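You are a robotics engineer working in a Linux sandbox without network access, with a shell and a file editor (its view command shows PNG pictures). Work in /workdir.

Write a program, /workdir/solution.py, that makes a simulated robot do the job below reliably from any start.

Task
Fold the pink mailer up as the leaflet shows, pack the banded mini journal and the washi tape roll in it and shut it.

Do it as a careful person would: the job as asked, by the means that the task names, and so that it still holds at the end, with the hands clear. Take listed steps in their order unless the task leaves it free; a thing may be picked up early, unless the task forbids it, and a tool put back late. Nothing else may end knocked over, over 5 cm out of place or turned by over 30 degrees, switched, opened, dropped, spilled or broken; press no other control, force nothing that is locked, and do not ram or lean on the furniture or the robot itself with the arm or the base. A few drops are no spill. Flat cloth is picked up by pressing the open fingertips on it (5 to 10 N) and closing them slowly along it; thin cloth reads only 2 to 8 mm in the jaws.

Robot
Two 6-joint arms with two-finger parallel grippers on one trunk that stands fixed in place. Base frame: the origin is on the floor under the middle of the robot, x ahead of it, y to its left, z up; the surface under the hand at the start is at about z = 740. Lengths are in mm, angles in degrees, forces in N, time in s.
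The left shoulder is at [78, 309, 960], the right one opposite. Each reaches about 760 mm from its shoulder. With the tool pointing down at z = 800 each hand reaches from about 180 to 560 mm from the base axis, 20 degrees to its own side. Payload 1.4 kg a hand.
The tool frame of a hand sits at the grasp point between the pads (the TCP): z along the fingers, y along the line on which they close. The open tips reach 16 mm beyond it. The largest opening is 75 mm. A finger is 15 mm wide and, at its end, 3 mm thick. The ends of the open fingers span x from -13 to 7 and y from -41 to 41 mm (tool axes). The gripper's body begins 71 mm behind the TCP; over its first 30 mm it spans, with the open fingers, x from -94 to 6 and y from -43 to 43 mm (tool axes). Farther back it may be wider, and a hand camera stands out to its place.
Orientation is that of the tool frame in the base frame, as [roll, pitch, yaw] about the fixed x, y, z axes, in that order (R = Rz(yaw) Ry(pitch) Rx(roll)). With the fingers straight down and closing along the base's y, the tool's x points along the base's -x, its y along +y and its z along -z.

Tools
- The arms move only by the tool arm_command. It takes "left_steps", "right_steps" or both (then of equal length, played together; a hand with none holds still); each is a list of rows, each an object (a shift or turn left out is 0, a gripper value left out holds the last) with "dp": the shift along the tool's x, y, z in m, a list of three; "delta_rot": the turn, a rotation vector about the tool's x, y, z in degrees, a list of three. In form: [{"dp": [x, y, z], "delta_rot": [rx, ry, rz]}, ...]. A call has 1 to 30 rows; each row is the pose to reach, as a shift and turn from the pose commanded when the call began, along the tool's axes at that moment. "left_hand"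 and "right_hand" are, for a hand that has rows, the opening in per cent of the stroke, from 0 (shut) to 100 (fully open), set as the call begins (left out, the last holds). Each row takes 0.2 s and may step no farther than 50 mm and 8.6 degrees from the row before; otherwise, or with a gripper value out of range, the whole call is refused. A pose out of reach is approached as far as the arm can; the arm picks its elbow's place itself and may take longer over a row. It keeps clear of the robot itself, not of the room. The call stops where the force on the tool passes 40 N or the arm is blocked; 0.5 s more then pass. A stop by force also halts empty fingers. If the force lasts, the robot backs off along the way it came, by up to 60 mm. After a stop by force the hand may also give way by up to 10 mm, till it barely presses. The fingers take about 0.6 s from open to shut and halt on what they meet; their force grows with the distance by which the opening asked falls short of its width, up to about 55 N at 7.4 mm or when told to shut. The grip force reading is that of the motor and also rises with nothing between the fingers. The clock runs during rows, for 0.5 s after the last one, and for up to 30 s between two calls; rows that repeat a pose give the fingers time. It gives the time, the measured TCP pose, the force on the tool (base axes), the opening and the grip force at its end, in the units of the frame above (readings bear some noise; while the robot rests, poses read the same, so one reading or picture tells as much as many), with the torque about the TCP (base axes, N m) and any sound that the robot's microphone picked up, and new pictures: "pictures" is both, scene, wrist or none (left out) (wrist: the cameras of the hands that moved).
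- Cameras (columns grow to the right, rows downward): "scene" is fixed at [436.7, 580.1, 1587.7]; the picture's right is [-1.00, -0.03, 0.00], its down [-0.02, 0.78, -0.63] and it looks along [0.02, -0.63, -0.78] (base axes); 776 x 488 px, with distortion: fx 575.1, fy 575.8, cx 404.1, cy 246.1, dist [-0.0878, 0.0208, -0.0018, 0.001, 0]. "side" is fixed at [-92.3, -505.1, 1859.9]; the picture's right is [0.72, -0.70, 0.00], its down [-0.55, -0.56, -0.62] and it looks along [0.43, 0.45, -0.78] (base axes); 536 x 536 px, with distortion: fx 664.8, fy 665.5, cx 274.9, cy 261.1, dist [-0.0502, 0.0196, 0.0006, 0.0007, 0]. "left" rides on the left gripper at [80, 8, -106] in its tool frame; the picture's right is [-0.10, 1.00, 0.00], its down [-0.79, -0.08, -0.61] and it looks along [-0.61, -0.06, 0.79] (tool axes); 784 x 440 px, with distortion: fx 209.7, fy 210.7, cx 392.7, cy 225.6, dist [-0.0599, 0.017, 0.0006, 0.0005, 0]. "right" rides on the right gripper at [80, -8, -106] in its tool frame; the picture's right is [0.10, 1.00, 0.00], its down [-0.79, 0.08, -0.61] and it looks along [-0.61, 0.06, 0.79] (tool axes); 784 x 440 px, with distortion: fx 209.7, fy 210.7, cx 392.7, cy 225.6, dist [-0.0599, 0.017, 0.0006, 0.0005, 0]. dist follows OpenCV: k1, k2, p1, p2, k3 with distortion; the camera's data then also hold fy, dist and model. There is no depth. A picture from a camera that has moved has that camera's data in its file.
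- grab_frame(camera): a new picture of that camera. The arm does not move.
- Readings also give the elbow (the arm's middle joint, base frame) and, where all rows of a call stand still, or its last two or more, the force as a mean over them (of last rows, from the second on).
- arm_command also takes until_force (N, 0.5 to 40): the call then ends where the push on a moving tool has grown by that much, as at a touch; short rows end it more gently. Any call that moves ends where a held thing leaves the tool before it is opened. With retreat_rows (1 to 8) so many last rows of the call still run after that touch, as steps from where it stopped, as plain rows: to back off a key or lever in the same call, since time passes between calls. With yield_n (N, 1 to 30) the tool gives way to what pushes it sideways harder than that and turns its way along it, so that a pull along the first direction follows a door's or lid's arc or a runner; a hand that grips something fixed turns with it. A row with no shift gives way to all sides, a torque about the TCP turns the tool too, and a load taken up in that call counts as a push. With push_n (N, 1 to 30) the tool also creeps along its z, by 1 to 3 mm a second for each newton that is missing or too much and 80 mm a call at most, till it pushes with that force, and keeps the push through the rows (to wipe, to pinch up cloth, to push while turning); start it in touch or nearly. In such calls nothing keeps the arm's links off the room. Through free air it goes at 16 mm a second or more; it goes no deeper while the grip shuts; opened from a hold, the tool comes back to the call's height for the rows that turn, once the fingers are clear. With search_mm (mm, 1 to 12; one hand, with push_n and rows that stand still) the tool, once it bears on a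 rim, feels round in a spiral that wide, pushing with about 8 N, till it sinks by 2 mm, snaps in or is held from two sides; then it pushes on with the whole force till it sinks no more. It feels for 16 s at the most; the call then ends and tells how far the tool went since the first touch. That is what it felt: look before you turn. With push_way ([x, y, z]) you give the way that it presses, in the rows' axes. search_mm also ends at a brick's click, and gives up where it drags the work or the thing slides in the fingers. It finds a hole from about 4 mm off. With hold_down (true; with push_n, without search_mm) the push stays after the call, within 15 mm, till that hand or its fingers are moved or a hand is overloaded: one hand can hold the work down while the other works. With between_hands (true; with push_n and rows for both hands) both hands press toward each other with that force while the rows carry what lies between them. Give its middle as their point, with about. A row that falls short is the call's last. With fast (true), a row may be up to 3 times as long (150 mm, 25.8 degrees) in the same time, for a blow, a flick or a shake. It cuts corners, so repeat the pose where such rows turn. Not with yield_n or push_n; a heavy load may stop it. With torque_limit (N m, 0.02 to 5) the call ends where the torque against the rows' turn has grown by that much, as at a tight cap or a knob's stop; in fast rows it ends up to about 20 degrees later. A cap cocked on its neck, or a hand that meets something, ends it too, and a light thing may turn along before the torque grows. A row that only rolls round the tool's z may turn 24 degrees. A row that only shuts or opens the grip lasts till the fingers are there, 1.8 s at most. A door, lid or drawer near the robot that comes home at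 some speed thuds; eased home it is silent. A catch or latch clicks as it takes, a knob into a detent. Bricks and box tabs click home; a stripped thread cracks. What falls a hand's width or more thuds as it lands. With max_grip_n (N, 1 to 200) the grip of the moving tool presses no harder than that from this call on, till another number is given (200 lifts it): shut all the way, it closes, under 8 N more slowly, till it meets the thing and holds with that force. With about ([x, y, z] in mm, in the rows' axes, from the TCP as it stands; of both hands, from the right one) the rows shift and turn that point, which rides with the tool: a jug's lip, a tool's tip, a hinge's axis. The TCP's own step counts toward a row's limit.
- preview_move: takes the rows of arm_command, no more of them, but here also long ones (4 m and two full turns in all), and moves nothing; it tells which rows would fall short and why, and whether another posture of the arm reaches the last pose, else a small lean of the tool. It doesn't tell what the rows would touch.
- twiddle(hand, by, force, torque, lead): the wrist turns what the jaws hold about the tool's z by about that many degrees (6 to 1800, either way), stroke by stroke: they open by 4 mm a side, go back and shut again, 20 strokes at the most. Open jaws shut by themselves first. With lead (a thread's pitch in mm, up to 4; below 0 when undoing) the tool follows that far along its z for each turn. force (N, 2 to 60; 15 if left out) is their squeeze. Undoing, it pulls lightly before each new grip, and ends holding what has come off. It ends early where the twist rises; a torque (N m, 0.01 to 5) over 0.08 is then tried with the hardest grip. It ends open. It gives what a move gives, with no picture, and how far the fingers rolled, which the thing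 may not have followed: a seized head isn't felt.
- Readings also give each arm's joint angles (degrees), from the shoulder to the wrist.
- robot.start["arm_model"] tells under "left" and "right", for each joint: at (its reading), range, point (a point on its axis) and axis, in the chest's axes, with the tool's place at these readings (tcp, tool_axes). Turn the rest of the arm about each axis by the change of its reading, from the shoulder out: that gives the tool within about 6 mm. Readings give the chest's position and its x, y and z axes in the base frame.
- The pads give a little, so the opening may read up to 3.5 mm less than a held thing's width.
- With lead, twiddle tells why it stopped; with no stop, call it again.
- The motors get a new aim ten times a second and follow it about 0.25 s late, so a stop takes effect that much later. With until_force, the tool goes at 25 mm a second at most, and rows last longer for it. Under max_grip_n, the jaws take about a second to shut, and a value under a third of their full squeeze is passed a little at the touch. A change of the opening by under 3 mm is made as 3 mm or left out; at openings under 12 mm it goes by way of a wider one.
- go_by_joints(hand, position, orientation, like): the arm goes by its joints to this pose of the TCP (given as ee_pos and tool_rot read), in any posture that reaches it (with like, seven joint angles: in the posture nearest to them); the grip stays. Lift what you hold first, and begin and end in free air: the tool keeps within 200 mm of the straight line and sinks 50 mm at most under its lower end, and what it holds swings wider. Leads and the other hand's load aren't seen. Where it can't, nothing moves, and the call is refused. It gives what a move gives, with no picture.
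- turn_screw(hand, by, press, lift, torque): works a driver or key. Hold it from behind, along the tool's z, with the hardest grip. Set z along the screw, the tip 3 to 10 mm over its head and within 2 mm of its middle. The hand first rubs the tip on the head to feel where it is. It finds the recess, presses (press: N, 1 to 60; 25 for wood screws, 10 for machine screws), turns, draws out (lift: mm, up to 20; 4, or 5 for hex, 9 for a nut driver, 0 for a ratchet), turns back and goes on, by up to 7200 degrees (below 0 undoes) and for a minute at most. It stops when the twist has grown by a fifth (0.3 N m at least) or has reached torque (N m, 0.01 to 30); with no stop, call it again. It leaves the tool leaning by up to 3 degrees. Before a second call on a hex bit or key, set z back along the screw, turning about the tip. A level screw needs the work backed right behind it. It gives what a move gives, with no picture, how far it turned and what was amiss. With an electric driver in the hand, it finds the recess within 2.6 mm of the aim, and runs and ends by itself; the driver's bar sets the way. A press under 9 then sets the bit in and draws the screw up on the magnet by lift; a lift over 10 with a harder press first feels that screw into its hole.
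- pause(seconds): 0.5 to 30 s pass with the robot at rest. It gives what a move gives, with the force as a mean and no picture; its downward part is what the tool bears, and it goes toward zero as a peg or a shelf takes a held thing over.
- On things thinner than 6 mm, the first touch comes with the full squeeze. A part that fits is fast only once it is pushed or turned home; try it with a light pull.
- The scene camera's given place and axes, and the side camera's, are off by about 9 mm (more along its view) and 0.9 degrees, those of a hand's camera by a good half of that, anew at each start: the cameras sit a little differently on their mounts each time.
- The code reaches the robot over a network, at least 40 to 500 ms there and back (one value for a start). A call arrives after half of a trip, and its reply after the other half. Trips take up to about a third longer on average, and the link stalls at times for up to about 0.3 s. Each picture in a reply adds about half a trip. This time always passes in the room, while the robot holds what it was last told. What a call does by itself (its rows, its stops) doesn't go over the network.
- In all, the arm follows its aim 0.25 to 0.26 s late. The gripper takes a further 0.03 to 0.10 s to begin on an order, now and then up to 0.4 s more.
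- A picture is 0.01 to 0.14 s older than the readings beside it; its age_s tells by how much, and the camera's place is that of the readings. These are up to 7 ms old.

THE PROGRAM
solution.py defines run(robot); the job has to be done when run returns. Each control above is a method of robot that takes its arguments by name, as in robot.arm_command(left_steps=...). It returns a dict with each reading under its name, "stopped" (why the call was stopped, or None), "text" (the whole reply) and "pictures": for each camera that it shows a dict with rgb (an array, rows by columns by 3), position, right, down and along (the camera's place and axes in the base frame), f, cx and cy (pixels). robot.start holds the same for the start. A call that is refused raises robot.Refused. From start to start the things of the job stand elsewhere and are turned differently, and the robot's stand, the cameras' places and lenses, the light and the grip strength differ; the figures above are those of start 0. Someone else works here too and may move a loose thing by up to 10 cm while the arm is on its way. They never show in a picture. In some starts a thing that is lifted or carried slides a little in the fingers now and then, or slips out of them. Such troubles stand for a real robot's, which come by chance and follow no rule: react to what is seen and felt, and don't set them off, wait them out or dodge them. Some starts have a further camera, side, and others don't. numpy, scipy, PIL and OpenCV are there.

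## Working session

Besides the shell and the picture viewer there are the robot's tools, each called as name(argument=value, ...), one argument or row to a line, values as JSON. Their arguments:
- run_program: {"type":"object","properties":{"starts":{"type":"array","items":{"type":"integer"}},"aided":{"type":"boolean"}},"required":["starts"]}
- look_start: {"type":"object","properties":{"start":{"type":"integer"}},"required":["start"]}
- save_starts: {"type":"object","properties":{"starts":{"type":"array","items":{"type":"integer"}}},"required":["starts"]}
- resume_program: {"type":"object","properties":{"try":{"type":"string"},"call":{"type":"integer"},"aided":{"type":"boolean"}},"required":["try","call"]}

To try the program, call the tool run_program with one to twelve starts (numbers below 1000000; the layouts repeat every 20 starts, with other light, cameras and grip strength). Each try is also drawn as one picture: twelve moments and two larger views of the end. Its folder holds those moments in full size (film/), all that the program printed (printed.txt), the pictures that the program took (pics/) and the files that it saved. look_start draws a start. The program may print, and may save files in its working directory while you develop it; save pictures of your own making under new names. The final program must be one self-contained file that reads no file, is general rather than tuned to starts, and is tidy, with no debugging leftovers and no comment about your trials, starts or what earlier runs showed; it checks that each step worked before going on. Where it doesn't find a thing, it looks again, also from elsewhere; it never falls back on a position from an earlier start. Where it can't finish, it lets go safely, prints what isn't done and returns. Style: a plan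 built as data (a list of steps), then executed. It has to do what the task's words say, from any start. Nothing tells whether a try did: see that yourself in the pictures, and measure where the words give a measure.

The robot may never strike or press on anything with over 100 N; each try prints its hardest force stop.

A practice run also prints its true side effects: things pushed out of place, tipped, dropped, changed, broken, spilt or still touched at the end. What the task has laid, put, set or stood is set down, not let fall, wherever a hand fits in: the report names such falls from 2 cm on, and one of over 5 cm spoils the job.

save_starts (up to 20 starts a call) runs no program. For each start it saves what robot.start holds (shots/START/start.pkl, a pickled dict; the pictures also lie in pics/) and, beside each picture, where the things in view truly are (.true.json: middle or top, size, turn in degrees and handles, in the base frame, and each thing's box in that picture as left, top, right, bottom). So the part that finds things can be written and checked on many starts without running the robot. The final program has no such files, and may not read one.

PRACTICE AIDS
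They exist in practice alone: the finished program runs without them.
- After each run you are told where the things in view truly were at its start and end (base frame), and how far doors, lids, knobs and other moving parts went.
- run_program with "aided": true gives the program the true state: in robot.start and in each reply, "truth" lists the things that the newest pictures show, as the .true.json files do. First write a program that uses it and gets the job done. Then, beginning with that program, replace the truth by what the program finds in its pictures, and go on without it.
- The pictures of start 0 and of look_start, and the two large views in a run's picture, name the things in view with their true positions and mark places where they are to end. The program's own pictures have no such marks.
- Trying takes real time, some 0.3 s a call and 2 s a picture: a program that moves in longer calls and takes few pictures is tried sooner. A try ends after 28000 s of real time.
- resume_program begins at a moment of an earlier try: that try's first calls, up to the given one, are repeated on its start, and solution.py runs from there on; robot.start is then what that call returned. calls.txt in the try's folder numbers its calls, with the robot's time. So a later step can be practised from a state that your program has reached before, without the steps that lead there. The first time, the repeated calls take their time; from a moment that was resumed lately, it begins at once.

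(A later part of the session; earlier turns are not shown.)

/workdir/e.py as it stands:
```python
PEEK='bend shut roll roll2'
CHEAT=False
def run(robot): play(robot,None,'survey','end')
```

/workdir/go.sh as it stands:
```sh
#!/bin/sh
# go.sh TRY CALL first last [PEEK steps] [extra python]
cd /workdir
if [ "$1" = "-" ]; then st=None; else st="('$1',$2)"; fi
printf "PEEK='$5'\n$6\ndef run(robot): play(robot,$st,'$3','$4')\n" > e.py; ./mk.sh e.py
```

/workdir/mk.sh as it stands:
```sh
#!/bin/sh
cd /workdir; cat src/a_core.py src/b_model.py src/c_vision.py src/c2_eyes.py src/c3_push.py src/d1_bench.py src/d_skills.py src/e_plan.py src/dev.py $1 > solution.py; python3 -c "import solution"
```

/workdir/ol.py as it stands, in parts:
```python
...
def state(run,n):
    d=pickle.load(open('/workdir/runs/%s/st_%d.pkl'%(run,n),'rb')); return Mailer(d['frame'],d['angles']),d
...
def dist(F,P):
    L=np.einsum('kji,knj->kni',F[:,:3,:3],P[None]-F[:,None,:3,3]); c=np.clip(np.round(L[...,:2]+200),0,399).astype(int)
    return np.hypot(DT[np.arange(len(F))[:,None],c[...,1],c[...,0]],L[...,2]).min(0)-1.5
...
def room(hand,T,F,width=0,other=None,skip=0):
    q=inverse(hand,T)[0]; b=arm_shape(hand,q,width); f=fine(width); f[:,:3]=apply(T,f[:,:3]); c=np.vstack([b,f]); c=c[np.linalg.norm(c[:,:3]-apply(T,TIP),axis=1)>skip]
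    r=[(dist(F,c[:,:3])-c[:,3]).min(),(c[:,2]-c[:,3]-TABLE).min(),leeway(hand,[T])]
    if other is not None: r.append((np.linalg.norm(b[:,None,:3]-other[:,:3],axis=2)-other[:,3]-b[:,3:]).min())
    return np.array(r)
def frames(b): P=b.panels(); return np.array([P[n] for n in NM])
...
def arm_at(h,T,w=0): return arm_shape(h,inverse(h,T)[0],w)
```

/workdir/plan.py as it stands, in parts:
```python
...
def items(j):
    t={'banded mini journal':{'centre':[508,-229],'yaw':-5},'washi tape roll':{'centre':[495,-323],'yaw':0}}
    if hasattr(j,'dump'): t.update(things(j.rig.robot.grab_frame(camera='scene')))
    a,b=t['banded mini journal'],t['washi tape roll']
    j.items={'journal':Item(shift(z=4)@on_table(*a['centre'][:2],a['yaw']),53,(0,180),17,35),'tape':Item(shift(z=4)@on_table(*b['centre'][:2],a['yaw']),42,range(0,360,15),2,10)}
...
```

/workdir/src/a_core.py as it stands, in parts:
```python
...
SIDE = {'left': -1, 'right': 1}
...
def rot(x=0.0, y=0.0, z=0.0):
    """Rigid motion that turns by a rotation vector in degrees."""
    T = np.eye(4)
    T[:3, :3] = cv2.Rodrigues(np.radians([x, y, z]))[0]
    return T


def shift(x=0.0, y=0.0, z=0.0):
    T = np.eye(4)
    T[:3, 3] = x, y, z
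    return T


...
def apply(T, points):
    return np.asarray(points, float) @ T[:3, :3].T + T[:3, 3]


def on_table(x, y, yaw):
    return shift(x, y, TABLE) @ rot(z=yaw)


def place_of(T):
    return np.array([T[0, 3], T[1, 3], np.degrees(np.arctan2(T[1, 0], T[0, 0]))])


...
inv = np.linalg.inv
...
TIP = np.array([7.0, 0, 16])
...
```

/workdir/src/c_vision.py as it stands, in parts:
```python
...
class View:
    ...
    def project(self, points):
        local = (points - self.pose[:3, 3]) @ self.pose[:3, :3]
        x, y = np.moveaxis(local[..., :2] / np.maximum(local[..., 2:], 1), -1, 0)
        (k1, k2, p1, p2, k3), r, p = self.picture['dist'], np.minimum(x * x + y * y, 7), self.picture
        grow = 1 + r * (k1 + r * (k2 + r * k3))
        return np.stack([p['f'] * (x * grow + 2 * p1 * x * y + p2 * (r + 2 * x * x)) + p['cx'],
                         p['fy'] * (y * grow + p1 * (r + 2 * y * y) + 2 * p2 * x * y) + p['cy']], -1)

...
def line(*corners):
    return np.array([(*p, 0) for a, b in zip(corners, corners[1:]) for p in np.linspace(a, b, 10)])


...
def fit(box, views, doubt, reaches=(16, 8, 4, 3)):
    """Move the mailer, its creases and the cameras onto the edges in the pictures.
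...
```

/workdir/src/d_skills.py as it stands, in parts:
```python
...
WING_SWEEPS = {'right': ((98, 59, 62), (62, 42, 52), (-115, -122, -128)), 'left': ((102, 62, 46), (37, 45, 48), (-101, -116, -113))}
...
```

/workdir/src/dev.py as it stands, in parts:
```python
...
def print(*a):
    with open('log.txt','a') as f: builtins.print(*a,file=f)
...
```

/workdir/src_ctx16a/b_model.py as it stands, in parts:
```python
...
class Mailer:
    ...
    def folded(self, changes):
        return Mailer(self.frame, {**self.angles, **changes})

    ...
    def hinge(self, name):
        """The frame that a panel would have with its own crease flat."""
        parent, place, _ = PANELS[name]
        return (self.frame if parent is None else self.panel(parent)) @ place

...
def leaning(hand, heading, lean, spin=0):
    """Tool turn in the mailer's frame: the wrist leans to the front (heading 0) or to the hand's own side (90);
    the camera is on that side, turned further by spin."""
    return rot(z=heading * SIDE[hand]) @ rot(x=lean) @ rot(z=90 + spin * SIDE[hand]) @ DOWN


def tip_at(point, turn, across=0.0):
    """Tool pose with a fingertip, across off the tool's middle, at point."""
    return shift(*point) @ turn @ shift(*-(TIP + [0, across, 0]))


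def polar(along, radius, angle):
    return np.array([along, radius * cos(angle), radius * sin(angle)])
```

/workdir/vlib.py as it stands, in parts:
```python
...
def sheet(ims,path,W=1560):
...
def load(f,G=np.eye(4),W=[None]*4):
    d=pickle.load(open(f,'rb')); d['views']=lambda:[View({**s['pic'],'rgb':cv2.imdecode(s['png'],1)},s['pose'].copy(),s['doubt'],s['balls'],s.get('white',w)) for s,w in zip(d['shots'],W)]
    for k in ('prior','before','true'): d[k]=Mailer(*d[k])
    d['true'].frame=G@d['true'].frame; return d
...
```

```bash
cd /workdir && grep -n -A14 "def seat_tab" src_ctx16a/d_skills.py | tail -9; for s in 26 27 32 33 34; do echo == $s; sed -n '/MARK.* wing2 t/,/MARK.* \(TROUBLE \|\)\(shut\|end\) t/p' runs/124_start$s/log.txt | grep -E "bent|look|tuck \((6|20|42|60|67),|down|shut |MARK.*bend" | sed -E 's/off \[[^]]*\]//; s/ F \[[^]]*\]//; s/ lfe=.*//' | cut -c1-100; done
```

```text
439-
440-        for attempt in range(3):
441-            for width in (5, 11, 8):
442-                self.go(hand, pinch(17, 2, 2), width=width, speed=15, dwell=3)
443-            require(arm.width < 12, 'the %s wall did not close on its ears' % hand)
444-            self.peek('shut', hand, all=[hand + ' outer', hand + ' top', hand + ' inner'])  #dev
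445-            self.go(hand, pinch(16, 6, 7), pinch(12, 15, 7), speed=15, dwell=3)
446-            self.peek('slid', hand, all=[hand + ' outer', hand + ' top', hand + ' inner'])  #dev
447-            self.go(hand, pinch(12, 2, 2), speed=30)
== 26
  654 look 2 ri lt=86(93) li=94(86)   
  659 look 2 back lt=86(93) li=94(86)  
  668 look 3 rw lt=86(93) li=94(86)   
  692 bent lid=7 flap=119  | err [0.8 3.3 4.6] w 26.4
  698 look 3 front lt=86(93) li=93(86)   
MARK 698 bend t=1194 [397  90 -88   0   0  -1] front=89 back=89 lid=3 flap=64
  703 look 3 ri lt=86(93) li=93(86)   
  707 tuck (6, 70, 2) lid=6 flap=82  | err [ 3.3  0.2 -6.1] w 36.3
  713 tuck (20, 99, 5) lid=12 flap=114  | err [ 3.2  3.3 -1.8] w 41.1
  717 tuck (42, 112, 4.5) lid=32 flap=123  | err [2.  3.1 3.9] w 40.2
  729 tuck (60, 116, 4) lid=57 flap=114  | err [-4.5 -3.5  2.9] w 38.4
  731 tuck (67, 115, 4) lid=68 flap=110  | err [-4.2 -4.7 -0.6] w 38.4
  733 down 69 lid=68 flap=104  | err [-2.6 -0.3 -0.1] w 44.7
  735 down 72 lid=67 flap=105  | err [-1.5  2.8  2.2] w 56.7
  737 down 84 lid=80 flap=98  | err [-3.   4.1  1.5] w 61.8
  739 down lid=84 flap=95  | err [-0.2  8.7  5.1] w 61.8
  742 shut lid=82 flap=97  | err [ 2.9 -1.5 -1.2] w 61.5
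  746 look 17 lw lid=82(86) flap=97(92) lw=108(91)   
MARK 746 shut t=1267 [401  92 -91   0   0  -1] front=90 back=94 lid=86 flap=92
== 27
  702 look 2 ro lt=86(93) li=93(86)   
  707 look 2 ro lt=86(93) li=93(86)  
  715 look 2 rt lt=87(93) li=92(86)  
  737 bent lid=6 flap=130 | err [  2.5  -6.8 -14.3] w 26.2
  743 look 1 rt lt=88(93) li=91(86)  
MARK 743 bend t=1150 [395  93 -90   0   0  -2] front=90 back=89 lid=4 flap=77
  748 look 4 back lt=88(93) li=91(86)   
  752 tuck (6, 70, 2) lid=8 flap=81  | err [ 2.2 -1.1 -8.4] w 37.2
  758 tuck (20, 99, 5) lid=14 flap=112  | err [ 4.   1.3 -2.5] w 43.6
  762 tuck (42, 112, 4.5) lid=31 flap=124  | err [2.4 3.  2.7] w 40.0
  766 tuck (60, 116, 4) lid=54 flap=122  | err [ 1.5 -1.2  1.2] w 40.0
  768 tuck (67, 115, 4) lid=68 flap=119  | err [ 1.2 -3.9 -4.4] w 40.0
  770 down 69 lid=68 flap=109  | err [ 0.6 -1.5 -3.6] w 44.4
  772 down 72 lid=62 flap=105  | err [-2.8  6.2  2.7] w 56.8
  774 down 84 lid=70 flap=103  | err [-9.  10.   6.7] w 61.6
  776 down lid=82 flap=96  | err [-2.4  9.1  5.8] w 61.6
  779 shut lid=82 flap=97  | err [ 1.5  0.8 -5.5] w 61.6
  783 look 10 flap flap=97(85)   
MARK 783 TROUBLE shut t=1206 [393  93 -91   0   0  -1] front=90 back=92 lid=82 flap=85
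== 32
  631 look 3 front lt=87(93) li=92(86)   
  636 look 2 lfe lt=87(93) li=92(86)  
  644 look 2 floor   
  669 bent lid=7 flap=116  | err [-0.3 -2.3  0.7] w 26.6
  675 look 2 li   
MARK 675 bend t=1012 [398  94 -90   0   0  -1] front=89 back=89 lid=5 flap=69
  680 look 4 back   
  685 tuck (6, 70, 2) lid=7 flap=77  | err [ 2.5  0.2 -3.9] w 35.2
  691 tuck (20, 99, 5) lid=20 flap=107  | err [ 1.8 -1.8 -2.3] w 41.4
  695 tuck (42, 112, 4.5) lid=37 flap=116  | err [ 1.1 -2.2  0.7] w 41.3
  699 tuck (60, 116, 4) lid=57 flap=116  | err [ 1.3 -3.7 -0.5] w 40.8
  701 tuck (67, 115, 4) lid=66 flap=114  | err [ 1.  -4.1 -1.3] w 40.5
  703 down 69 lid=69 flap=108  | err [ 1.2  1.  -2.8] w 42.4
  705 down 72 lid=62 flap=105  | err [-3.2  9.6  3.8] w 56.5
  707 down 84 lid=65 flap=104  | err [-7.3 21.1  8.1] w 62.6
  709 down lid=91 flap=88  | err [-0.  11.4 -2.1] w 62.6
  712 shut lid=91 flap=88  | err [ 1.   0.8 -6.3] w 62.6
  716 look 5 rw   
MARK 716 shut t=1068 [399  93 -90   0  -1  -2] front=90 back=93 lid=89 flap=90
== 33
  660 look 2 lw   
  665 look 3 lfe   
  675 look 3 rt   
  699 bent lid=4 flap=122  | err [ 2.3 -4.5 -4.6] w 26.5
  705 look 2 li   
MARK 705 bend t=1043 [401  93 -89   0   0  -1] front=89 back=89 lid=3 flap=73
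  710 look 4 lbe   
  716 tuck (6, 70, 2) lid=8 flap=81  | err [ 4.5 -0.5 -8.3] w 36.3
  722 tuck (20, 99, 5) lid=14 flap=109  | err [ 2.4  2.5 -1.2] w 42.5
  726 tuck (42, 112, 4.5) lid=34 flap=118  | err [1.  1.7 3.5] w 41.7
  730 tuck (60, 116, 4) lid=57 flap=118  | err [ 0.6 -2.2 -0.6] w 40.2
  732 tuck (67, 115, 4) lid=64 flap=117  | err [ 0.2 -2.2  0.2] w 40.2
  734 down 69 lid=68 flap=105  | err [ 0.8 -1.4 -3. ] w 44.5
  736 down 72 lid=64 flap=105  | err [-1.5  4.3  2.5] w 56.6
  738 down 84 lid=81 flap=97  | err [-3.7  4.  -0.3] w 61.6
  740 down lid=91 flap=88  | err [ 0.4  1.  -1.4] w 61.6
  743 shut lid=92 flap=88  | err [ 1.  -1.2 -6.1] w 61.6
  747 look 5 rw   
MARK 747 shut t=1097 [401  91 -89   0  -1  -2] front=90 back=93 lid=88 flap=90
== 34
  737 look 2 lw lt=86(93) li=93(86)  
  742 look 3 rw lt=86(93) li=93(86)  
  750 look 3 front   
  773 bent lid=4 flap=129 | err [ 1.6 -4.4 -7.3] w 29.0
  779 look 3 rw   
MARK 779 bend t=1395 [396  95 -92   0   0  -1] front=90 back=89 lid=5 flap=78
  784 look 6 back   
  788 tuck (6, 70, 2) lid=10 flap=80  | err [ 2.4 -0.  -9.1] w 37.0
  794 tuck (20, 99, 5) lid=16 flap=112  | err [ 4.4  1.6 -3.8] w 43.2
  798 tuck (42, 112, 4.5) lid=34 flap=121  | err [1.6 2.3 3.1] w 40.6
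  802 tuck (60, 116, 4) lid=52 flap=128  | err [-0.2  1.5  4.1] w 38.9
  804 tuck (67, 115, 4) lid=63 flap=126  | err [-0.2 -0.6  1.9] w 38.9
  806 down 69 lid=69 flap=114  | err [-0.4 -0.2 -2.4] w 42.6
  808 down 72 lid=65 flap=104  | err [-2.4  5.   2.2] w 55.8
  810 down 84 lid=82 flap=96  | err [-6.2  0.3  0.9] w 61.7
  812 down lid=92 flap=88  | err [-0.2  6.1  0.5] w 61.7
  815 shut lid=91 flap=88  | err [ 1.9 -0.4 -7.8] w 61.7
  819 look 6 lid   
MARK 819 shut t=1464 [393  93 -93   0   0  -2] front=90 back=91 lid=89 flap=90
```

```bash
cd /workdir && cat > z6.py <<'E'
import sys,pickle,glob
import numpy as np
run,lo,hi=sys.argv[1],int(sys.argv[2]),int(sys.argv[3])
for f in sorted(glob.glob(f'runs/{run}/look_*.pkl')):
    n=int(f[-8:-4])
    if lo<=n<=hi:
        d=pickle.load(open(f,'rb')); F,a=d['true']
        sh=lambda n:''.join(w[0] for w in n.split()) if ' ' in n else n
        print(n,d['step'],'(%.0f %.0f %.0f)'%(F[0,3],F[1,3],np.degrees(np.arctan2(F[1,0],F[0,0]))),' '.join('%s%s%.0f'%(sh(k),'=' if k in d['known'] else '~',v) for k,v in a.items() if len(sys.argv)<5 or sh(k) in sys.argv[4].split(',')))
E
for r in 26:590:760 27:600:800 32:600:720 33:640:750; do IFS=: read s a b <<< "$r"; echo == $s; python3 z6.py 124_start$s $a $b lw,rw,lid,flap,back,lt,rt; done; ls runs/124_start26 | grep -v -E "look_|st_" ; cat x1.py
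```

```text
== 26
597 wing1 (397 92 -88) back=90 lid=3 flap~-0 lw=-0 lt=86 rw=-1 rt=94
613 wing1 (398 92 -88) back=89 lid=2 flap~-1 lw=90 lt=86 rw=-1 rt=94
621 wing2 (398 92 -88) back=89 lid=2 flap=-1 lw=90 lt=86 rw=-1 rt=94
630 wing2 (398 92 -88) back=89 lid=2 flap~0 lw=90 lt=86 rw=-1 rt=94
648 wing2 (398 92 -88) back=89 lid=2 flap~1 lw=90 lt=86 rw=95 rt=94
654 bend (398 92 -88) back=89 lid=2 flap=-1 lw=90 lt=86 rw=95 rt=94
659 bend (398 92 -88) back=89 lid=2 flap=-1 lw=90 lt=86 rw=95 rt=94
668 bend (397 92 -88) back=89 lid=2 flap=-1 lw=90 lt=86 rw=95 rt=94
698 bend (398 91 -87) back=89 lid=2 flap=64 lw=90 lt=86 rw=95 rt=94
703 shut (398 91 -87) back=89 lid=2 flap=64 lw=90 lt=86 rw=95 rt=94
746 shut (401 93 -91) back=91 lid=82 flap=97 lw=108 lt=95 rw=95 rt=94
754 end (401 94 -91) back=91 lid=80 flap=98 lw=90 lt=95 rw=95 rt=94
758 end (401 94 -91) back=91 lid=80 flap=98 lw=90 lt=95 rw=95 rt=94
== 27
609 wing1 (393 95 -90) back=89 lid=5 flap~-0 lw=-0 lt=86 rw=-1 rt=91
624 wing1 (393 95 -90) back=91 lid=6 flap=-1 lw=28 lt=86 rw~-1 rt=91
631 wing1 (393 95 -90) back~91 lid=6 flap=-1 lw=28 lt=86 rw=-1 rt=91
638 wing1 (393 95 -90) back=91 lid=6 flap=-1 lw=28 lt=86 rw=-1 rt=91
646 wing1 (393 95 -90) back=91 lid=6 flap~0 lw=28 lt=86 rw=-1 rt=91
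663 wing1 (393 95 -90) back=89 lid=4 flap~0 lw=90 lt=86 rw=-1 rt=91
672 wing2 (394 95 -90) back=89 lid=4 flap=-1 lw=90 lt=86 rw=-1 rt=91
679 wing2 (394 95 -90) back=89 lid=4 flap~-0 lw=90 lt=86 rw=-1 rt=91
696 wing2 (394 95 -90) back=89 lid=4 flap~1 lw=90 lt=86 rw=96 rt=91
702 bend (394 95 -90) back=89 lid=4 flap=-1 lw=90 lt=86 rw=96 rt=91
707 bend (394 95 -90) back=89 lid=4 flap=-1 lw=90 lt=86 rw=96 rt=91
715 bend (394 95 -90) back=89 lid=4 flap=-1 lw=90 lt=87 rw=96 rt=91
743 bend (394 93 -90) back=89 lid=4 flap=76 lw=90 lt=88 rw=96 rt=91
748 shut (394 93 -90) back=89 lid=4 flap=76 lw=90 lt=88 rw=96 rt=91
783 shut (392 92 -90) back=91 lid=82 flap=97 lw=90 lt=90 rw=96 rt=90
790 shut (392 92 -90) back=91 lid=82 flap=97 lw=90 lt=90 rw=96 rt=90
796 shut (392 92 -90) back=91 lid=82 flap=97 lw=90 lt=90 rw=96 rt=90
== 32
602 wing2 (395 96 -91) back=89 lid=4 flap=-1 lw=90 lt=87 rw=-1 rt=94
609 wing2 (395 96 -90) back=89 lid=4 flap~-1 lw=90 lt=87 rw=-1 rt=94
625 wing2 (395 96 -91) back=89 lid=4 flap~1 lw=90 lt=87 rw=98 rt=93
631 bend (395 96 -91) back=89 lid=4 flap=-1 lw=90 lt=87 rw=98 rt=93
636 bend (395 96 -91) back=89 lid=4 flap=-1 lw=90 lt=87 rw=98 rt=93
644 bend (396 96 -91) back=89 lid=4 flap=-1 lw=90 lt=94 rw=98 rt=93
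675 bend (397 95 -90) back=89 lid=4 flap=69 lw=90 lt=94 rw=98 rt=93
680 shut (397 94 -90) back=89 lid=4 flap=69 lw=90 lt=94 rw=98 rt=93
716 shut (397 94 -89) back=91 lid=91 flap=88 lw=90 lt=94 rw=94 rt=93
== 33
654 wing2 (399 94 -89) back=89 lid=3 flap~1 lw=90 lt=92 rw=92 rt=94
660 bend (399 94 -89) back=89 lid=3 flap=-1 lw=90 lt=92 rw=92 rt=94
665 bend (399 94 -89) back=89 lid=3 flap=-1 lw=90 lt=92 rw=92 rt=94
675 bend (399 94 -89) back=89 lid=3 flap=-1 lw=90 lt=94 rw=92 rt=94
705 bend (399 94 -89) back=89 lid=3 flap=73 lw=90 lt=94 rw=92 rt=94
710 shut (399 94 -89) back=89 lid=3 flap=73 lw=90 lt=94 rw=92 rt=94
747 shut (399 93 -89) back=91 lid=91 flap=88 lw=90 lt=94 rw=92 rt=94
calls.txt
film
film.png
log.txt
pics
printed.txt
solution.py
from vlib import *
ims=[]
for a in sys.argv[1:]:
    run,n,cams=a.split(':'); d=load(*[x for x in looks(run) if n in x[0][-9:]][0]); V=d['views']()
    b=d['true']; b,_=fit(b,V,np.r_[3,3,2,1,1,1,[3]*16],(8,4,3))
    for v in [V[int(c)] for c in cams]:
        k=1 if v.picture['f']>300 else .6
        im,uv=draw(v,b,2); vt=cv2.resize(np.uint8(v.votes*127+128),(im.shape[1],im.shape[0]))[...,None].repeat(3,2); ims+=[cv2.resize(crop(x,uv),None,fx=q,fy=q,interpolation=cv2.INTER_AREA) for x,q in ((im,k*.8),(vt,k*.4))]
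sheet(ims,'v/m.png')
```

```bash
cd /workdir && cat runs/124_start26/printed.txt | cut -c1-200 | head; cat vlib.py | head -40; ls runs/124_start26/pics | sed -n '1,3p;300,303p'; ls runs/124_start26/pics | wc -l
```

```text
LEFT shut ['end', 'shut', 'shut', 'shut', 'shut'] 0 cheats 2 clicks 1416s
import pickle,json,glob,time,sys
for _f in ('a_core','b_model','c_vision','c2_eyes'): exec(open('/workdir/src/%s.py'%_f).read())
np.set_printoptions(precision=2, suppress=True, linewidth=200)
def draw(view,box,scale=2,reach=4):
    im=cv2.resize(view.picture['rgb'][...,::-1].copy(),None,fx=scale,fy=scale,interpolation=cv2.INTER_CUBIC)
    i,P,uv,n,o=view.edges(box); off,cl=view.match(uv,n,o,reach)
    for p,a,b,c in zip(uv,o,off,cl):
        good=c>0.3 and abs(b)<1.5
        cv2.circle(im,tuple(np.round((p+.5)*scale-.5).astype(int).tolist()),2 if scale>1 else 1,((0,200,0) if a else (255,160,0)) if good else ((0,0,255) if a else (0,220,255)),-1)
    return im,uv
def crop(im,uv,scale=2,m=25):
    if not len(uv): return im[:50,:50]
    lo=np.maximum(uv.min(0)-m,0)*scale; hi=(uv.max(0)+m)*scale; return im[int(lo[1]):int(hi[1]),int(lo[0]):int(hi[0])]
def sheet(ims,path,W=1560):
    rows=[[]]
    for im in ims:
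        if sum(i.shape[1] for i in rows[-1])+im.shape[1]>W and rows[-1]: rows.append([])
        rows[-1].append(im)
    out=[]
    for r in rows:
        H=max(i.shape[0] for i in r); x=np.hstack([np.pad(i,((0,H-i.shape[0]),(0,4),(0,0))) for i in r])[:,:W]; out.append(np.pad(x,((0,4),(0,W-x.shape[1]),(0,0))))
    cv2.imwrite(path,np.vstack(out))
def load(f,G=np.eye(4),W=[None]*4):
    d=pickle.load(open(f,'rb')); d['views']=lambda:[View({**s['pic'],'rgb':cv2.imdecode(s['png'],1)},s['pose'].copy(),s['doubt'],s['balls'],s.get('white',w)) for s,w in zip(d['shots'],W)]
    for k in ('prior','before','true'): d[k]=Mailer(*d[k])
    d['true'].frame=G@d['true'].frame; return d
def short(n): return ''.join(w[0] for w in n.split()) if ' ' in n else n
def looks(run):
    fs=sorted(glob.glob('/workdir/runs/%s/look_*.pkl'%run)); G=np.eye(4)
    if run.startswith('116') or run.startswith('115'):
        d=load(fs[0]); G=d['prior'].frame@inv(on_table(*place_of(d['true'].frame)))
    W=np.median([[v.white for v in load(f)['views']()] for f in fs[:3]],0)
    return [(f,G,W) for f in fs]
def err(d,box):
    e={k:np.linalg.norm(d['true'].corners_of(k)-box.corners_of(k),axis=1).max() for k in d['known']+['floor']}; k=max(e,key=e.get); return e[k],k
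def adiff(d,box,least=4): return ' '.join('%s=%.0f(%.0f)'%(short(n),d['true'].angles[n],box.angles[n]) for n in d['known'] if abs(d['true'].angles[n]-box.angles[n])>least)
000_left.json
000_left.png
000_right.json
266_side.png
268_scene.json
268_scene.png
269_right.json
972
```

```bash
cd /workdir && cat > x5.py <<'E'
# x5.py RUN:CALL ... : top view of the inside of the box at item height, from each camera
from vlib import *
ims=[]
for a in sys.argv[1:]:
    run,n=a.split(':'); fs=sorted(glob.glob('runs/%s/look_*.pkl'%run)); f=min(fs,key=lambda f:abs(int(f[-8:-4])-int(n))); d=load(f); V=d['views']()
    b,_=fit(d['true'],V,np.r_[3,3,2,1,1,1,[1]*16],(8,4,3))
    for v in V:
        g=np.mgrid[62:-62:-.66,-100:100:.66,19:20][...,0].transpose(1,2,0)[...,[1,0,2]]
        im=cv2.remap(v.picture['rgb'][...,::-1].copy(),v.project(apply(b.frame,g)).astype(np.float32),None,cv2.INTER_LINEAR)
        P=lambda x,y:(int((x+100)/.66),int((62-y)/.66))
        cv2.rectangle(im,P(-80,50),P(80,-50),(0,255,0),1); cv2.line(im,P(-73,-47),P(73,-47),(0,0,255),1); cv2.putText(im,run[-2:]+':'+f[-8:-4],(2,14),0,.5,(0,0,0),1); ims.append(im)
sheet(ims,'v/m.png',1240)
E
python3 x5.py 124_start26:654 124_start27:702 124_start32:631 124_start33:660
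```

```text
(no output)
```

View /workdir/v/m.png

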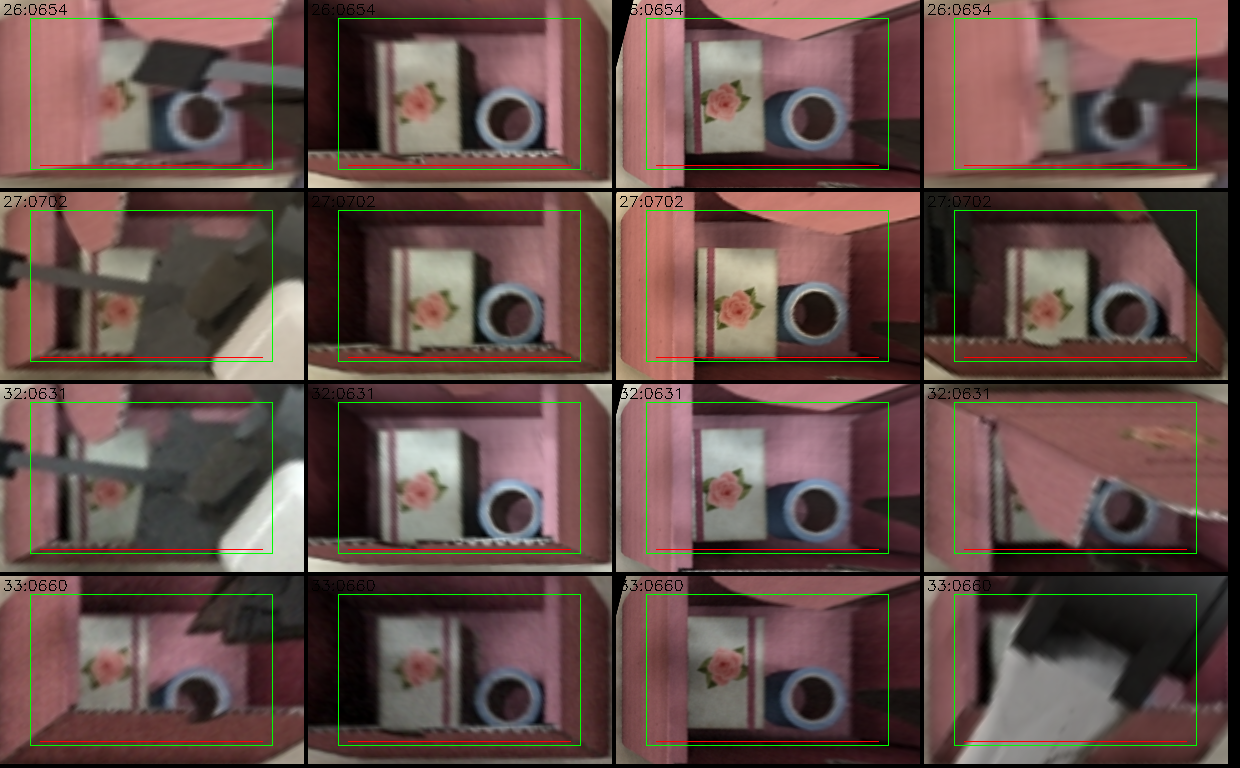

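```bash
cd /workdir && sed -n '/MARK.* pack1 t/,/MARK.* wing2 t/p' runs/124_start27/log.txt | grep -v "wing [0-9]" | sed -E 's/ lfe=.*//' | cut -c1-130; python3 x5.py 124_start27:595 124_start27:631 124_start27:672; python3 z6.py 124_start27 540 610 lid,back
```

```text
MARK 551 pack1 t=861 [394  95 -90   0   0  -1] front=88 back=89 lid=6
  packed? journal 776
  spot journal 2.39 [ 487.  -201.1  177.5]
  hover 1.73 [ 487.  -195.6  176. ]
  gripped journal 52.1
  576 look 2 lo lt=86(93) li=93(86)  
  583 down | err [-2.3  0.5  1.9] F [ 0.3 -0.5  0.8] w 52.1
  packed? journal 3132
  593 look 2 lo lt=86(93) li=93(86) off [ 0  0 -2  0  0  0]  
MARK 593 pack2 t=907 [393  95 -90   0   0  -1] front=88 back=89 lid=6
  599 look 3 lbe lt=86(93) li=93(86)  
  604 pinned | err [-0.9  1.9  0.8] F [ 3.  -4.  16.3] w 0.0
  609 look 3 lbe lt=86(93) li=93(86)  
wing1: the left wing is caught
MARK 617 TROUBLE wing1 t=939 [394  96 -90   0   0  -2] front=90 back=88 lid=6
  624 look 23 lw lw=28(2) lt=86(93) li=93(86) off [ 1  0 -2  0  0  0]  
  631 look 2 lt lt=86(93) li=93(86)  
MARK 631 regrouped t=959 [394  95 -91   0   0  -3] front=89 back=91 lid=6
  638 look 2 rw lt=86(93) li=93(86)  
  641 pinned | err [-1.7  2.3  1.5] F [ 4.  -2.6 20.6] w 0.0
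  646 look 2 lw lt=86(93) li=93(86)  
  663 look 3 lbe lt=86(93) li=93(86) off [ 1 -1 -2  0  0  0]  
MARK 663 wing1 t=1021 [394  96 -91   0   0  -1] front=89 back=89 lid=5
  672 look 3 rw lt=86(93) li=93(86) off [-1  1 -2  0  0  0]  
  674 pinned | err [ 2.9 -0.2 -0.6] F [ 0.7  1.2 14.1] w 0.0
  679 look 2 ro lt=86(93) li=93(86)  
  696 look 3 rw lt=86(93) li=93(86)  
MARK 696 wing2 t=1093 [394  94 -90   0   0  -2] front=91 back=90 lid=3
551 pack1 (393 95 -90) back=89 lid=5
576 pack2 (393 95 -90) back=89 lid=5
593 pack2 (393 95 -90) back=89 lid=5
599 wing1 (393 95 -90) back=89 lid=5
609 wing1 (393 95 -90) back=89 lid=5
```

View /workdir/v/m.png

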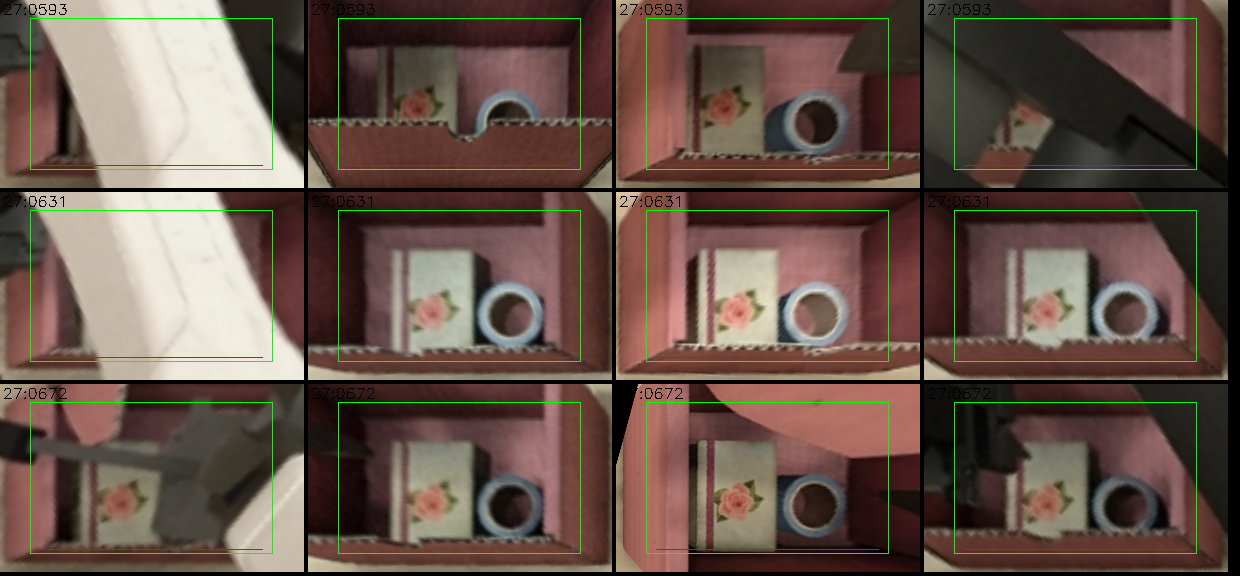

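```bash
cd /workdir && for s in 27 34 33; do echo == $s; sed -n '/MARK.* pack2 t/,/MARK.* wing1 t/p' runs/124_start$s/log.txt | grep -E "wing [0-9]|caught|STOP|reach|route" | cut -c1-100; done; grep -E "^ *(61[0-7]) " runs/124_start27/calls.txt | cut -c1-250
```

```text
== 27
  612 wing 0 | err [ 1.4 -8.9 -1.9] F [-1.1  7.6 -1.7] w 0.0
  613 wing 20 | err [2.2 0.4 1.3] F [-1.4  5.3  0. ] w 0.0
  614 wing 40 | err [-0.8  6.   0.1] F [-2.1  5.4  0.2] w 0.0
  615 wing 60 | err [-2.4  7.   0. ] F [-2.1  4.1  0.6] w 0.0
  616 wing 85 | err [-4.4 10.2  5.3] F [-4.4  4.7  0.1] w 0.0
  617 wing 110 | err [-13.3  18.7   2. ] F [-8.   6.9 -0.5] w 0.0
wing1: the left wing is caught
== 34
  649 wing 0 | err [ 1.2 -9.1 -1.8] F [-1.2  4.9  0.6] w 0.0
  650 wing 20 | err [ 2.2  0.2 -1.5] F [-1.2  4.6 -0.3] w 0.0
  651 wing 40 | err [-0.9  6.7 -0.5] F [-2.2  5.9 -0.3] w 0.0
  652 wing 60 | err [-3.1  6.6  0.9] F [-2.2  6.8 -1.2] w 0.0
  653 wing 85 | err [-6.2 10.   4.3] F [-3.1  4.1 -0. ] w 0.0
  654 wing 110 | err [-14.5  20.2   3.5] F [-6.1  5.4  1.1] w 0.0
wing1: the left wing is caught
== 33
  606 wing 0 | err [ 0.5 -5.9 -1.6] F [-1.   7.9 -0.9] w 0.0
  607 wing 20 | err [2.  1.4 0.5] F [-1.4  5.8  0.2] w 0.0
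  608 wing 40 | err [-0.3  7.5  1. ] F [-1.8  6.9 -1.2] w 0.0
  609 wing 60 | err [-2.2  7.   2.3] F [-2.8  6.5  0.3] w 0.0
  610 wing 85 | err [-4.6  1.6  0.6] F [-2.6 -0.4 -0.5] w 0.0
  611 wing 110 | err [ 2.6 -5.  -1.5] F [-2.2  3.8 -1.2] w 0.0
  612 wing 135 | err [ 0.2 -0.3 -0.5] F [-1.9  0.9  0.5] w 0.0
  613 wing 148 | err [-0.9  0.2 -0.5] F [-1.   0.8 -1.1] w 0.0
  614 wing 158 | err [-0.6 -0.5  1.5] F [-1.3 -3.2  0.2] w 0.0
610 930.7 s arm_command
611 931.6 s arm_command
612 932.7 s arm_command
613 934.0 s arm_command
614 935.3 s arm_command
615 936.6 s arm_command
616 937.9 s arm_command
617 939.0 s arm_command
```

```bash
cd /workdir && cat ol.py | cut -c1-220; ls runs/124_start27/st_* | tr '\n' ' '
```

```text
import pickle,time,itertools
for _f in ('a_core','b_model','c_vision','c2_eyes','c3_push','d1_bench','d_skills'): exec(open('/workdir/src/%s.py'%_f).read())
np.set_printoptions(precision=1, suppress=True, linewidth=200)
def state(run,n):
    d=pickle.load(open('/workdir/runs/%s/st_%d.pkl'%(run,n),'rb')); return Mailer(d['frame'],d['angles']),d
NM=list(PANELS); DT=[]
for n in NM:
    m=np.ones((420,400),np.uint8); cv2.fillPoly(m,[np.round(CORNERS[n][:,:2]+200).astype(np.int32)],0); DT.append(cv2.distanceTransform(m,cv2.DIST_L2,5))
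DT=np.array(DT)
def dist(F,P):
    L=np.einsum('kji,knj->kni',F[:,:3,:3],P[None]-F[:,None,:3,3]); c=np.clip(np.round(L[...,:2]+200),0,399).astype(int)
    return np.hypot(DT[np.arange(len(F))[:,None],c[...,1],c[...,0]],L[...,2]).min(0)-1.5
def fine(width):
    b=[]
    for z in np.arange(14,-34,-3.):
        back=np.interp(-z,[-14,-7,0,11,22,33],[-2,-11,-20,-35,-50,-98]); r=np.interp(-z,[-14,-7,0,11,22,33],[3,4,5,8,12,15])/2
        for x in np.linspace(back+r,7-r,2+int((7-back)/5)): b+=[(x,s*(width/2+r),z-r+2,r) for s in (-1,1)]
    return np.array(b)
def room(hand,T,F,width=0,other=None,skip=0):
    q=inverse(hand,T)[0]; b=arm_shape(hand,q,width); f=fine(width); f[:,:3]=apply(T,f[:,:3]); c=np.vstack([b,f]); c=c[np.linalg.norm(c[:,:3]-apply(T,TIP),axis=1)>skip]
    r=[(dist(F,c[:,:3])-c[:,3]).min(),(c[:,2]-c[:,3]-TABLE).min(),leeway(hand,[T])]
    if other is not None: r.append((np.linalg.norm(b[:,None,:3]-other[:,:3],axis=2)-other[:,3]-b[:,3:]).min())
    return np.array(r)
def frames(b): P=b.panels(); return np.array([P[n] for n in NM])
def search(hand,cases,other=None,width=0,H=range(-30,181,15),L=range(0,81,10),S=range(-180,180,20),top=4,wts=(1,1,0.7,0.3),skip=0):
    trees=[frames(b) for b,_ in cases]; out=[]
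    for h,l,s in itertools.product(H,L,S):
        Ts=[tip_at(p,rot(z=place_of(b.frame)[2])@leaning(hand,h,l,s)) for b,p in cases]
        if leeway(hand,Ts)<2: continue
        r=np.min([room(hand,T,t,width,other,skip) for T,t in zip(Ts,trees)],0); out.append(((r*wts[:len(r)]).min(),(h,l,s),r))
    out.sort(key=lambda x:-x[0])
    for o in out[:top]: print('  %.1f'%o[0],o[1],o[2])
def margins(hand,T,F,width=0,other=None,skip=14,push=None):
    q,sp=inverse(hand,T); b=arm_shape(hand,q,width); f=fine(width); f[:,:3]=apply(T,f[:,:3]); c=np.vstack([b,f]); c=c[np.linalg.norm(c[:,:3]-apply(T,TIP),axis=1)>skip]
    far=np.linalg.norm(c[:,:3]-apply(T,TIP),axis=1); need=np.clip((far-10)/60,0.15,1)
    r=[((dist(F,c[:,:3])-c[:,3])/need).min(),((c[:,2]-c[:,3]-TABLE)/need).min(),min((q-JOINT_LOW).min(),(JOINT_HIGH-q).min())*1.2,sp/2,(off_block(b[:,:3],BEAM)-b[:,3]).min()*0.7]
    r.append(99 if other is None else (np.linalg.norm(b[:,None,:3]-other[:,:3],axis=2)-other[:,3]-b[:,3:]).min()*0.4)
    return np.array(r)
def optimise(f,starts,step,n=250,cap=14,seed=0):
    rng=np.random.default_rng(seed); out=[]
    def sc(x): r=f(x); return -np.log(np.exp(-np.minimum(r,cap+10)/3).sum())*3,r
    for x in starts:
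        x=np.array(x,float); v,r=sc(x)
        for k in range(n):
            y=x+rng.normal(size=len(x))*step*(rng.random(len(x))<0.45)*(1-0.75*k/n); w,q=sc(y)
            if w>v: x,v,r=y,w,q
        out.append((v,x,r))
    for v,x,r in sorted(out,key=lambda o:-o[0]): print('  %.1f'%v,x.round().astype(int),r.reshape(-1,6).min(0) if r.size%6==0 else r)
def arm_at(h,T,w=0): return arm_shape(h,inverse(h,T)[0],w)
runs/124_start27/st_157.pkl runs/124_start27/st_181.pkl runs/124_start27/st_202.pkl runs/124_start27/st_236.pkl runs/124_start27/st_258.pkl runs/124_start27/st_296.pkl runs/124_start27/st_309.pkl runs/124_start27/st_377.pkl runs/124_start27/st_419.pkl runs/124_start27/st_439.pkl runs/124_start27/st_454.pkl runs/124_start27/st_468.pkl runs/124_start27/st_504.pkl runs/124_start27/st_551.pkl runs/124_start27/st_593.pkl runs/124_start27/st_617.pkl runs/124_start27/st_631.pkl runs/124_start27/st_663.pkl runs/124_start27/st_696.pkl runs/124_start27/st_72.pkl runs/124_start27/st_743.pkl runs/124_start27/st_783.pkl runs/124_start27/st_796.pkl runs/124_start27/st_846.pkl runs/124_start27/st_862.pkl runs/124_start27/st_914.pkl runs/124_start27/st_927.pkl runs/124_start27/st_979.pkl 
```

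```bash
cd /workdir && cat > z7.py <<'E'
from ol import *
box,d=state('124_start27',593); L=on_table(*place_of(box.frame))
for hand,other,turn in (('left','right',(80,41,29)),('right','left',(68,30,31))):
    O=L@tip_at((-12,-10,19),leaning(other,*turn)); ob=arm_at(other,O); s=SIDE[hand]; name=hand+' wing'
    b0=box if hand=='left' else box.folded({'left wing':90})
    for a in (-25,0,20,40,60,75,85,110,135,158):
        C=b0.hinge(name); tn=rot(z=place_of(box.frame)[2])@leaning(hand,*[np.interp(a,(0,80,155),row) for row in WING_SWEEPS[hand]])
        T=tip_at(apply(C,polar(-s*48,40,a)-polar(0,5,a+90)),tn)@shift(x=4); b=arm_at(hand,T)
        D=np.linalg.norm(b[:,None,:3]-ob[:,:3],axis=2)-ob[:,3]-b[:,3:]; i,k=np.unravel_index(D.argmin(),D.shape)
        F=frames(b0.folded({name:max(a,0)})); ob2=ob[np.linalg.norm(ob[:,:3]-apply(O,TIP),axis=1)>20]
        print(hand,a,'arms %.0f'%D.min(),apply(inv(T),b[i,:3]).round(),apply(inv(O),ob[k,:3]).round(),'own-card %.0f'%room(hand,T,F,skip=16)[0],'other-card %.0f'%(dist(F,ob2[:,:3])-ob2[:,3]).min())
E
python3 z7.py; ls runs/124_start27/pics | awk -F_ '{print $1}' | uniq | wc -l; ls runs/124_start27/film
```

```text
left -25 arms 120 [ 5. -2. 14.] [-90.  -8. -38.] own-card 19 other-card 13
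left 0 arms 109 [ 6. -2. 14.] [-90.  -8. -38.] own-card 3 other-card 13
left 20 arms 97 [ 6. -1. 15.] [-90.  -8. -38.] own-card 4 other-card 13
left 40 arms 84 [ 5. -2. 15.] [-90.  -8. -38.] own-card 6 other-card 13
left 60 arms 70 [ 6.  2. 14.] [-90.  -8. -38.] own-card 7 other-card 13
left 75 arms 60 [ 6.  2. 15.] [-90.  -8. -38.] own-card 8 other-card 13
left 85 arms 54 [5. 2. 7.] [-90.  -8. -38.] own-card 9 other-card 13
left 110 arms 43 [  3.   4. -13.] [-90.  -8. -38.] own-card 10 other-card 13
left 135 arms 37 [  1.   6. -26.] [-90.  -8. -38.] own-card 8 other-card 13
left 158 arms 38 [ -0.   7. -39.] [-90.  -8. -38.] own-card 4 other-card 13
right -25 arms 110 [ 6. -2. 15.] [-91.   8. -39.] own-card 18 other-card 9
right 0 arms 100 [ 6.  1. 15.] [-91.   8. -39.] own-card 4 other-card 9
right 20 arms 89 [ 5. -2. 15.] [-91.   8. -39.] own-card 5 other-card 9
right 40 arms 76 [ 6. -1. 14.] [-91.   8. -39.] own-card 6 other-card 9
right 60 arms 61 [ 5. -2. 15.] [-91.   8. -39.] own-card 8 other-card 9
right 75 arms 51 [ 5. -1. 14.] [-91.   8. -39.] own-card 8 other-card 9
right 85 arms 44 [ 5. -2. 15.] [-91.   8. -39.] own-card 8 other-card 9
right 110 arms 34 [ 5. -2.  7.] [-91.   8. -39.] own-card 10 other-card 9
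right 135 arms 33 [  3.  -4. -13.] [-91.   8. -39.] own-card 8 other-card 9
right 158 arms 39 [  1.  -6. -26.] [-91.   8. -39.] own-card 2 other-card 9
460
00_0s.png
01_1137s.png
02_1250s.png
03_1292s.png
04_1342s.png
05_1351s.png
06_1401s.png
07_1426s.png
08_1433s.png
09_1437s.png
10_1466s.png
11_1487s.png
```

```bash
cd /workdir && ./go.sh 124_start27 593 wing1 wing1 "wing1" "CHEAT=False; ATTEMPTS=1"
```

```text
(no output)
```

resume_program(
  try="124_start27",
  call=593,
  aided=true,
)

```text
start 27: the program ran to its end; ended at 972 s after 49 calls; force stops 0; side effects: order journal is still touched; picture: runs/125_start27/film.png
truly, at the start (base frame, mm): pink mailer middle [325.0, 184.0, 741.0], turned -60.0 degrees; banded mini journal middle [488.0, -197.0, 752.0], turned 176.0 degrees; pink mailer inside top [329.0, 186.0, 743.0], turned -60.0 degrees; washi tape roll middle [500.0, -103.0, 752.0], turned -8.0 degrees; pink mailer back wall middle [395.0, 224.0, 741.0], turned to -0.0 degrees (shut 90.0, open 0.0); pink mailer left outer wall middle [267.0, 286.0, 741.0], turned to -0.0 degrees (shut 90.0, open 0.0); pink mailer left back ear middle [341.0, 316.0, 741.0], turned to 0.0 degrees (shut 90.0, open 0.0); pink mailer front wall middle [255.0, 144.0, 741.0], turned to 0.0 degrees (shut 90.0, open 0.0); pink mailer left wall top middle [251.0, 314.0, 741.0], turned to -0.0 degrees (shut 90.0, open 0.0); pink mailer left front ear middle [203.0, 238.0, 741.0], turned to -0.0 degrees (shut 90.0, open 0.0); pink mailer lid middle [464.0, 262.0, 741.0], turned to -0.0 degrees (shut 90.0, open 0.0); pink mailer left lid wing middle [416.0, 348.0, 741.0], turned to 0.0 degrees (shut 90.0, open 0.0); pink mailer right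 back ear middle [447.0, 129.0, 741.0], turned to 0.0 degrees (shut 90.0, open 0.0); pink mailer left inner wall middle [236.0, 342.0, 741.0], turned to -0.0 degrees (shut 90.0, open 0.0); pink mailer right outer wall middle [383.0, 82.0, 741.0], turned to -0.0 degrees (shut 90.0, open 0.0); pink mailer right front ear middle [309.0, 51.0, 741.0], turned to -0.0 degrees (shut 90.0, open 0.0)
truly, at the end (base frame, mm): pink mailer middle [393.0, 96.0, 741.0], turned -90.0 degrees; banded mini journal middle [390.0, 124.0, 751.0], turned 90.0 degrees; pink mailer inside top [397.0, 96.0, 743.0], turned -90.0 degrees; washi tape roll middle [376.0, 64.0, 751.0], turned -37.0 degrees; pink mailer front wall middle [342.0, 96.0, 770.0], turned to 89.5 degrees (shut 90.0, open 0.0); pink mailer back wall middle [445.0, 96.0, 771.0], turned to 89.1 degrees (shut 90.0, open 0.0); pink mailer left inner wall middle [394.0, 177.0, 772.0], turned to 93.1 degrees (shut 90.0, open 0.0); pink mailer left lid wing middle [423.0, 173.0, 849.0], turned to 90.0 degrees (shut 90.0, open 0.0); pink mailer left outer wall middle [394.0, 185.0, 771.0], turned to 89.5 degrees (shut 90.0, open 0.0); pink mailer left wall top middle [394.0, 181.0, 800.0], turned to 86.1 degrees (shut 90.0, open 0.0); pink mailer right inner wall middle [393.0, 15.0, 771.0], turned to 88.2 degrees (shut 90.0, open 0.0); pink mailer left back ear middle [423.0, 181.0, 769.0], turned to 89.4 degrees (shut 90.0, open 0.0); pink mailer right wall top middle [393.0, 11.0, 799.0], turned to 91.1 degrees (shut 90.0, open 0.0); pink mailer right outer wall middle [393.0, 7.0, 771.0], turned to 89.5 degrees (shut 90.0, open 0.0); pink mailer lid middle [444.0, 96.0, 849.0], turned to 3.5 degrees (shut 90.0, open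 0.0); pink mailer right lid wing middle [444.0, -2.0, 850.0], turned to -1.1 degrees (shut 90.0, open 0.0)
truly, parts that move: pink mailer back wall turns from 90 (shut) to 0 (open) degrees: -0 at the start, -1.1 to 91.3 on the way, 89.1 at the end; pink mailer left outer wall turns from 90 (shut) to 0 (open) degrees: -0 at the start, -3.3 to 90.4 on the way, 89.5 at the end; pink mailer left back ear turns from 90 (shut) to 0 (open) degrees: 0 at the start, -20.7 to 145.7 on the way, 89.4 at the end; pink mailer front wall turns from 90 (shut) to 0 (open) degrees: 0 at the start, 0 to 142.6 on the way, 89.5 at the end; pink mailer left wall top turns from 90 (shut) to 0 (open) degrees: -0 at the start, -0 to 99.4 on the way, 86.1 at the end; pink mailer left front ear turns from 90 (shut) to 0 (open) degrees: -0 at the start, -18 to 141.7 on the way, 89.4 at the end; pink mailer lid turns from 90 (shut) to 0 (open) degrees: -0 at the start, -1.1 to 15.6 on the way, 3.5 at the end; pink mailer left lid wing turns from 90 (shut) to 0 (open) degrees: 0 at the start, -0.5 to 150.3 on the way, 90 at the end
done [] 0 cheats 0 clicks 66s
```

```bash
cd /workdir && grep -E "wing -?[0-9]" runs/125_start27/log.txt | cut -c1-130; ls runs/125_start27/pics | grep -E "png" | sed -n '1,200p' | tr '\n' ' ' | tail -c 700
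```

```text
  612 wing 0 back=90 lid=8 lw=6 | err [ 1.2 -8.7 -1.8] F [-0.8  5.4  0.3] w 0.0
  615 wing 20 back=91 lid=10 lw=9 | err [ 3.3  0.6 -0.2] F [-1.9  7.7 -1.5] w 0.0
  618 wing 40 back=91 lid=12 lw=14 | err [-0.1  6.  -1. ] F [-1.5  5.8 -0.4] w 0.0
  621 wing 60 back=91 lid=13 lw=34 | err [-3.   6.1 -0.3] F [-1.   5.1  0.5] w 0.0
  624 wing 85 back=91 lid=16 lw=50 | err [-6.3 10.4  5.3] F [-3.6  6.   1.2] w 0.0
  627 wing 110 back=91 lid=5 lw=103 | err [-8.3  6.8 -3.6] F [-3.2  0.4  0.3] w 0.0
  630 wing 135 back=90 lid=2 lw=124 | err [  7.4 -14.2  -3.8] F [-0.8  0.3 -0.9] w 0.0
  633 wing 148 back=89 lid=1 lw=142 | err [ 3.7 -3.5  0.6] F [-2.3 -0.1 -4. ] w 0.0
  636 wing 158 back=89 lid=1 lw=150 | err [ 0.  -1.7  1.2] F [-1.  -1.4  1.3] w 0.0
643_side.png 646_scene.png 647_right.png 648_left.png 649_side.png 652_scene.png 654_scene.png 655_right.png 656_left.png 657_side.png 661_scene.png 662_side.png 664_scene.png 665_side.png 667_scene.png 668_side.png 670_scene.png 671_side.png 673_scene.png 674_side.png 676_scene.png 677_side.png 679_scene.png 680_side.png 682_scene.png 683_side.png 685_scene.png 686_side.png 689_scene.png 690_right.png 691_left.png 692_side.png 
```

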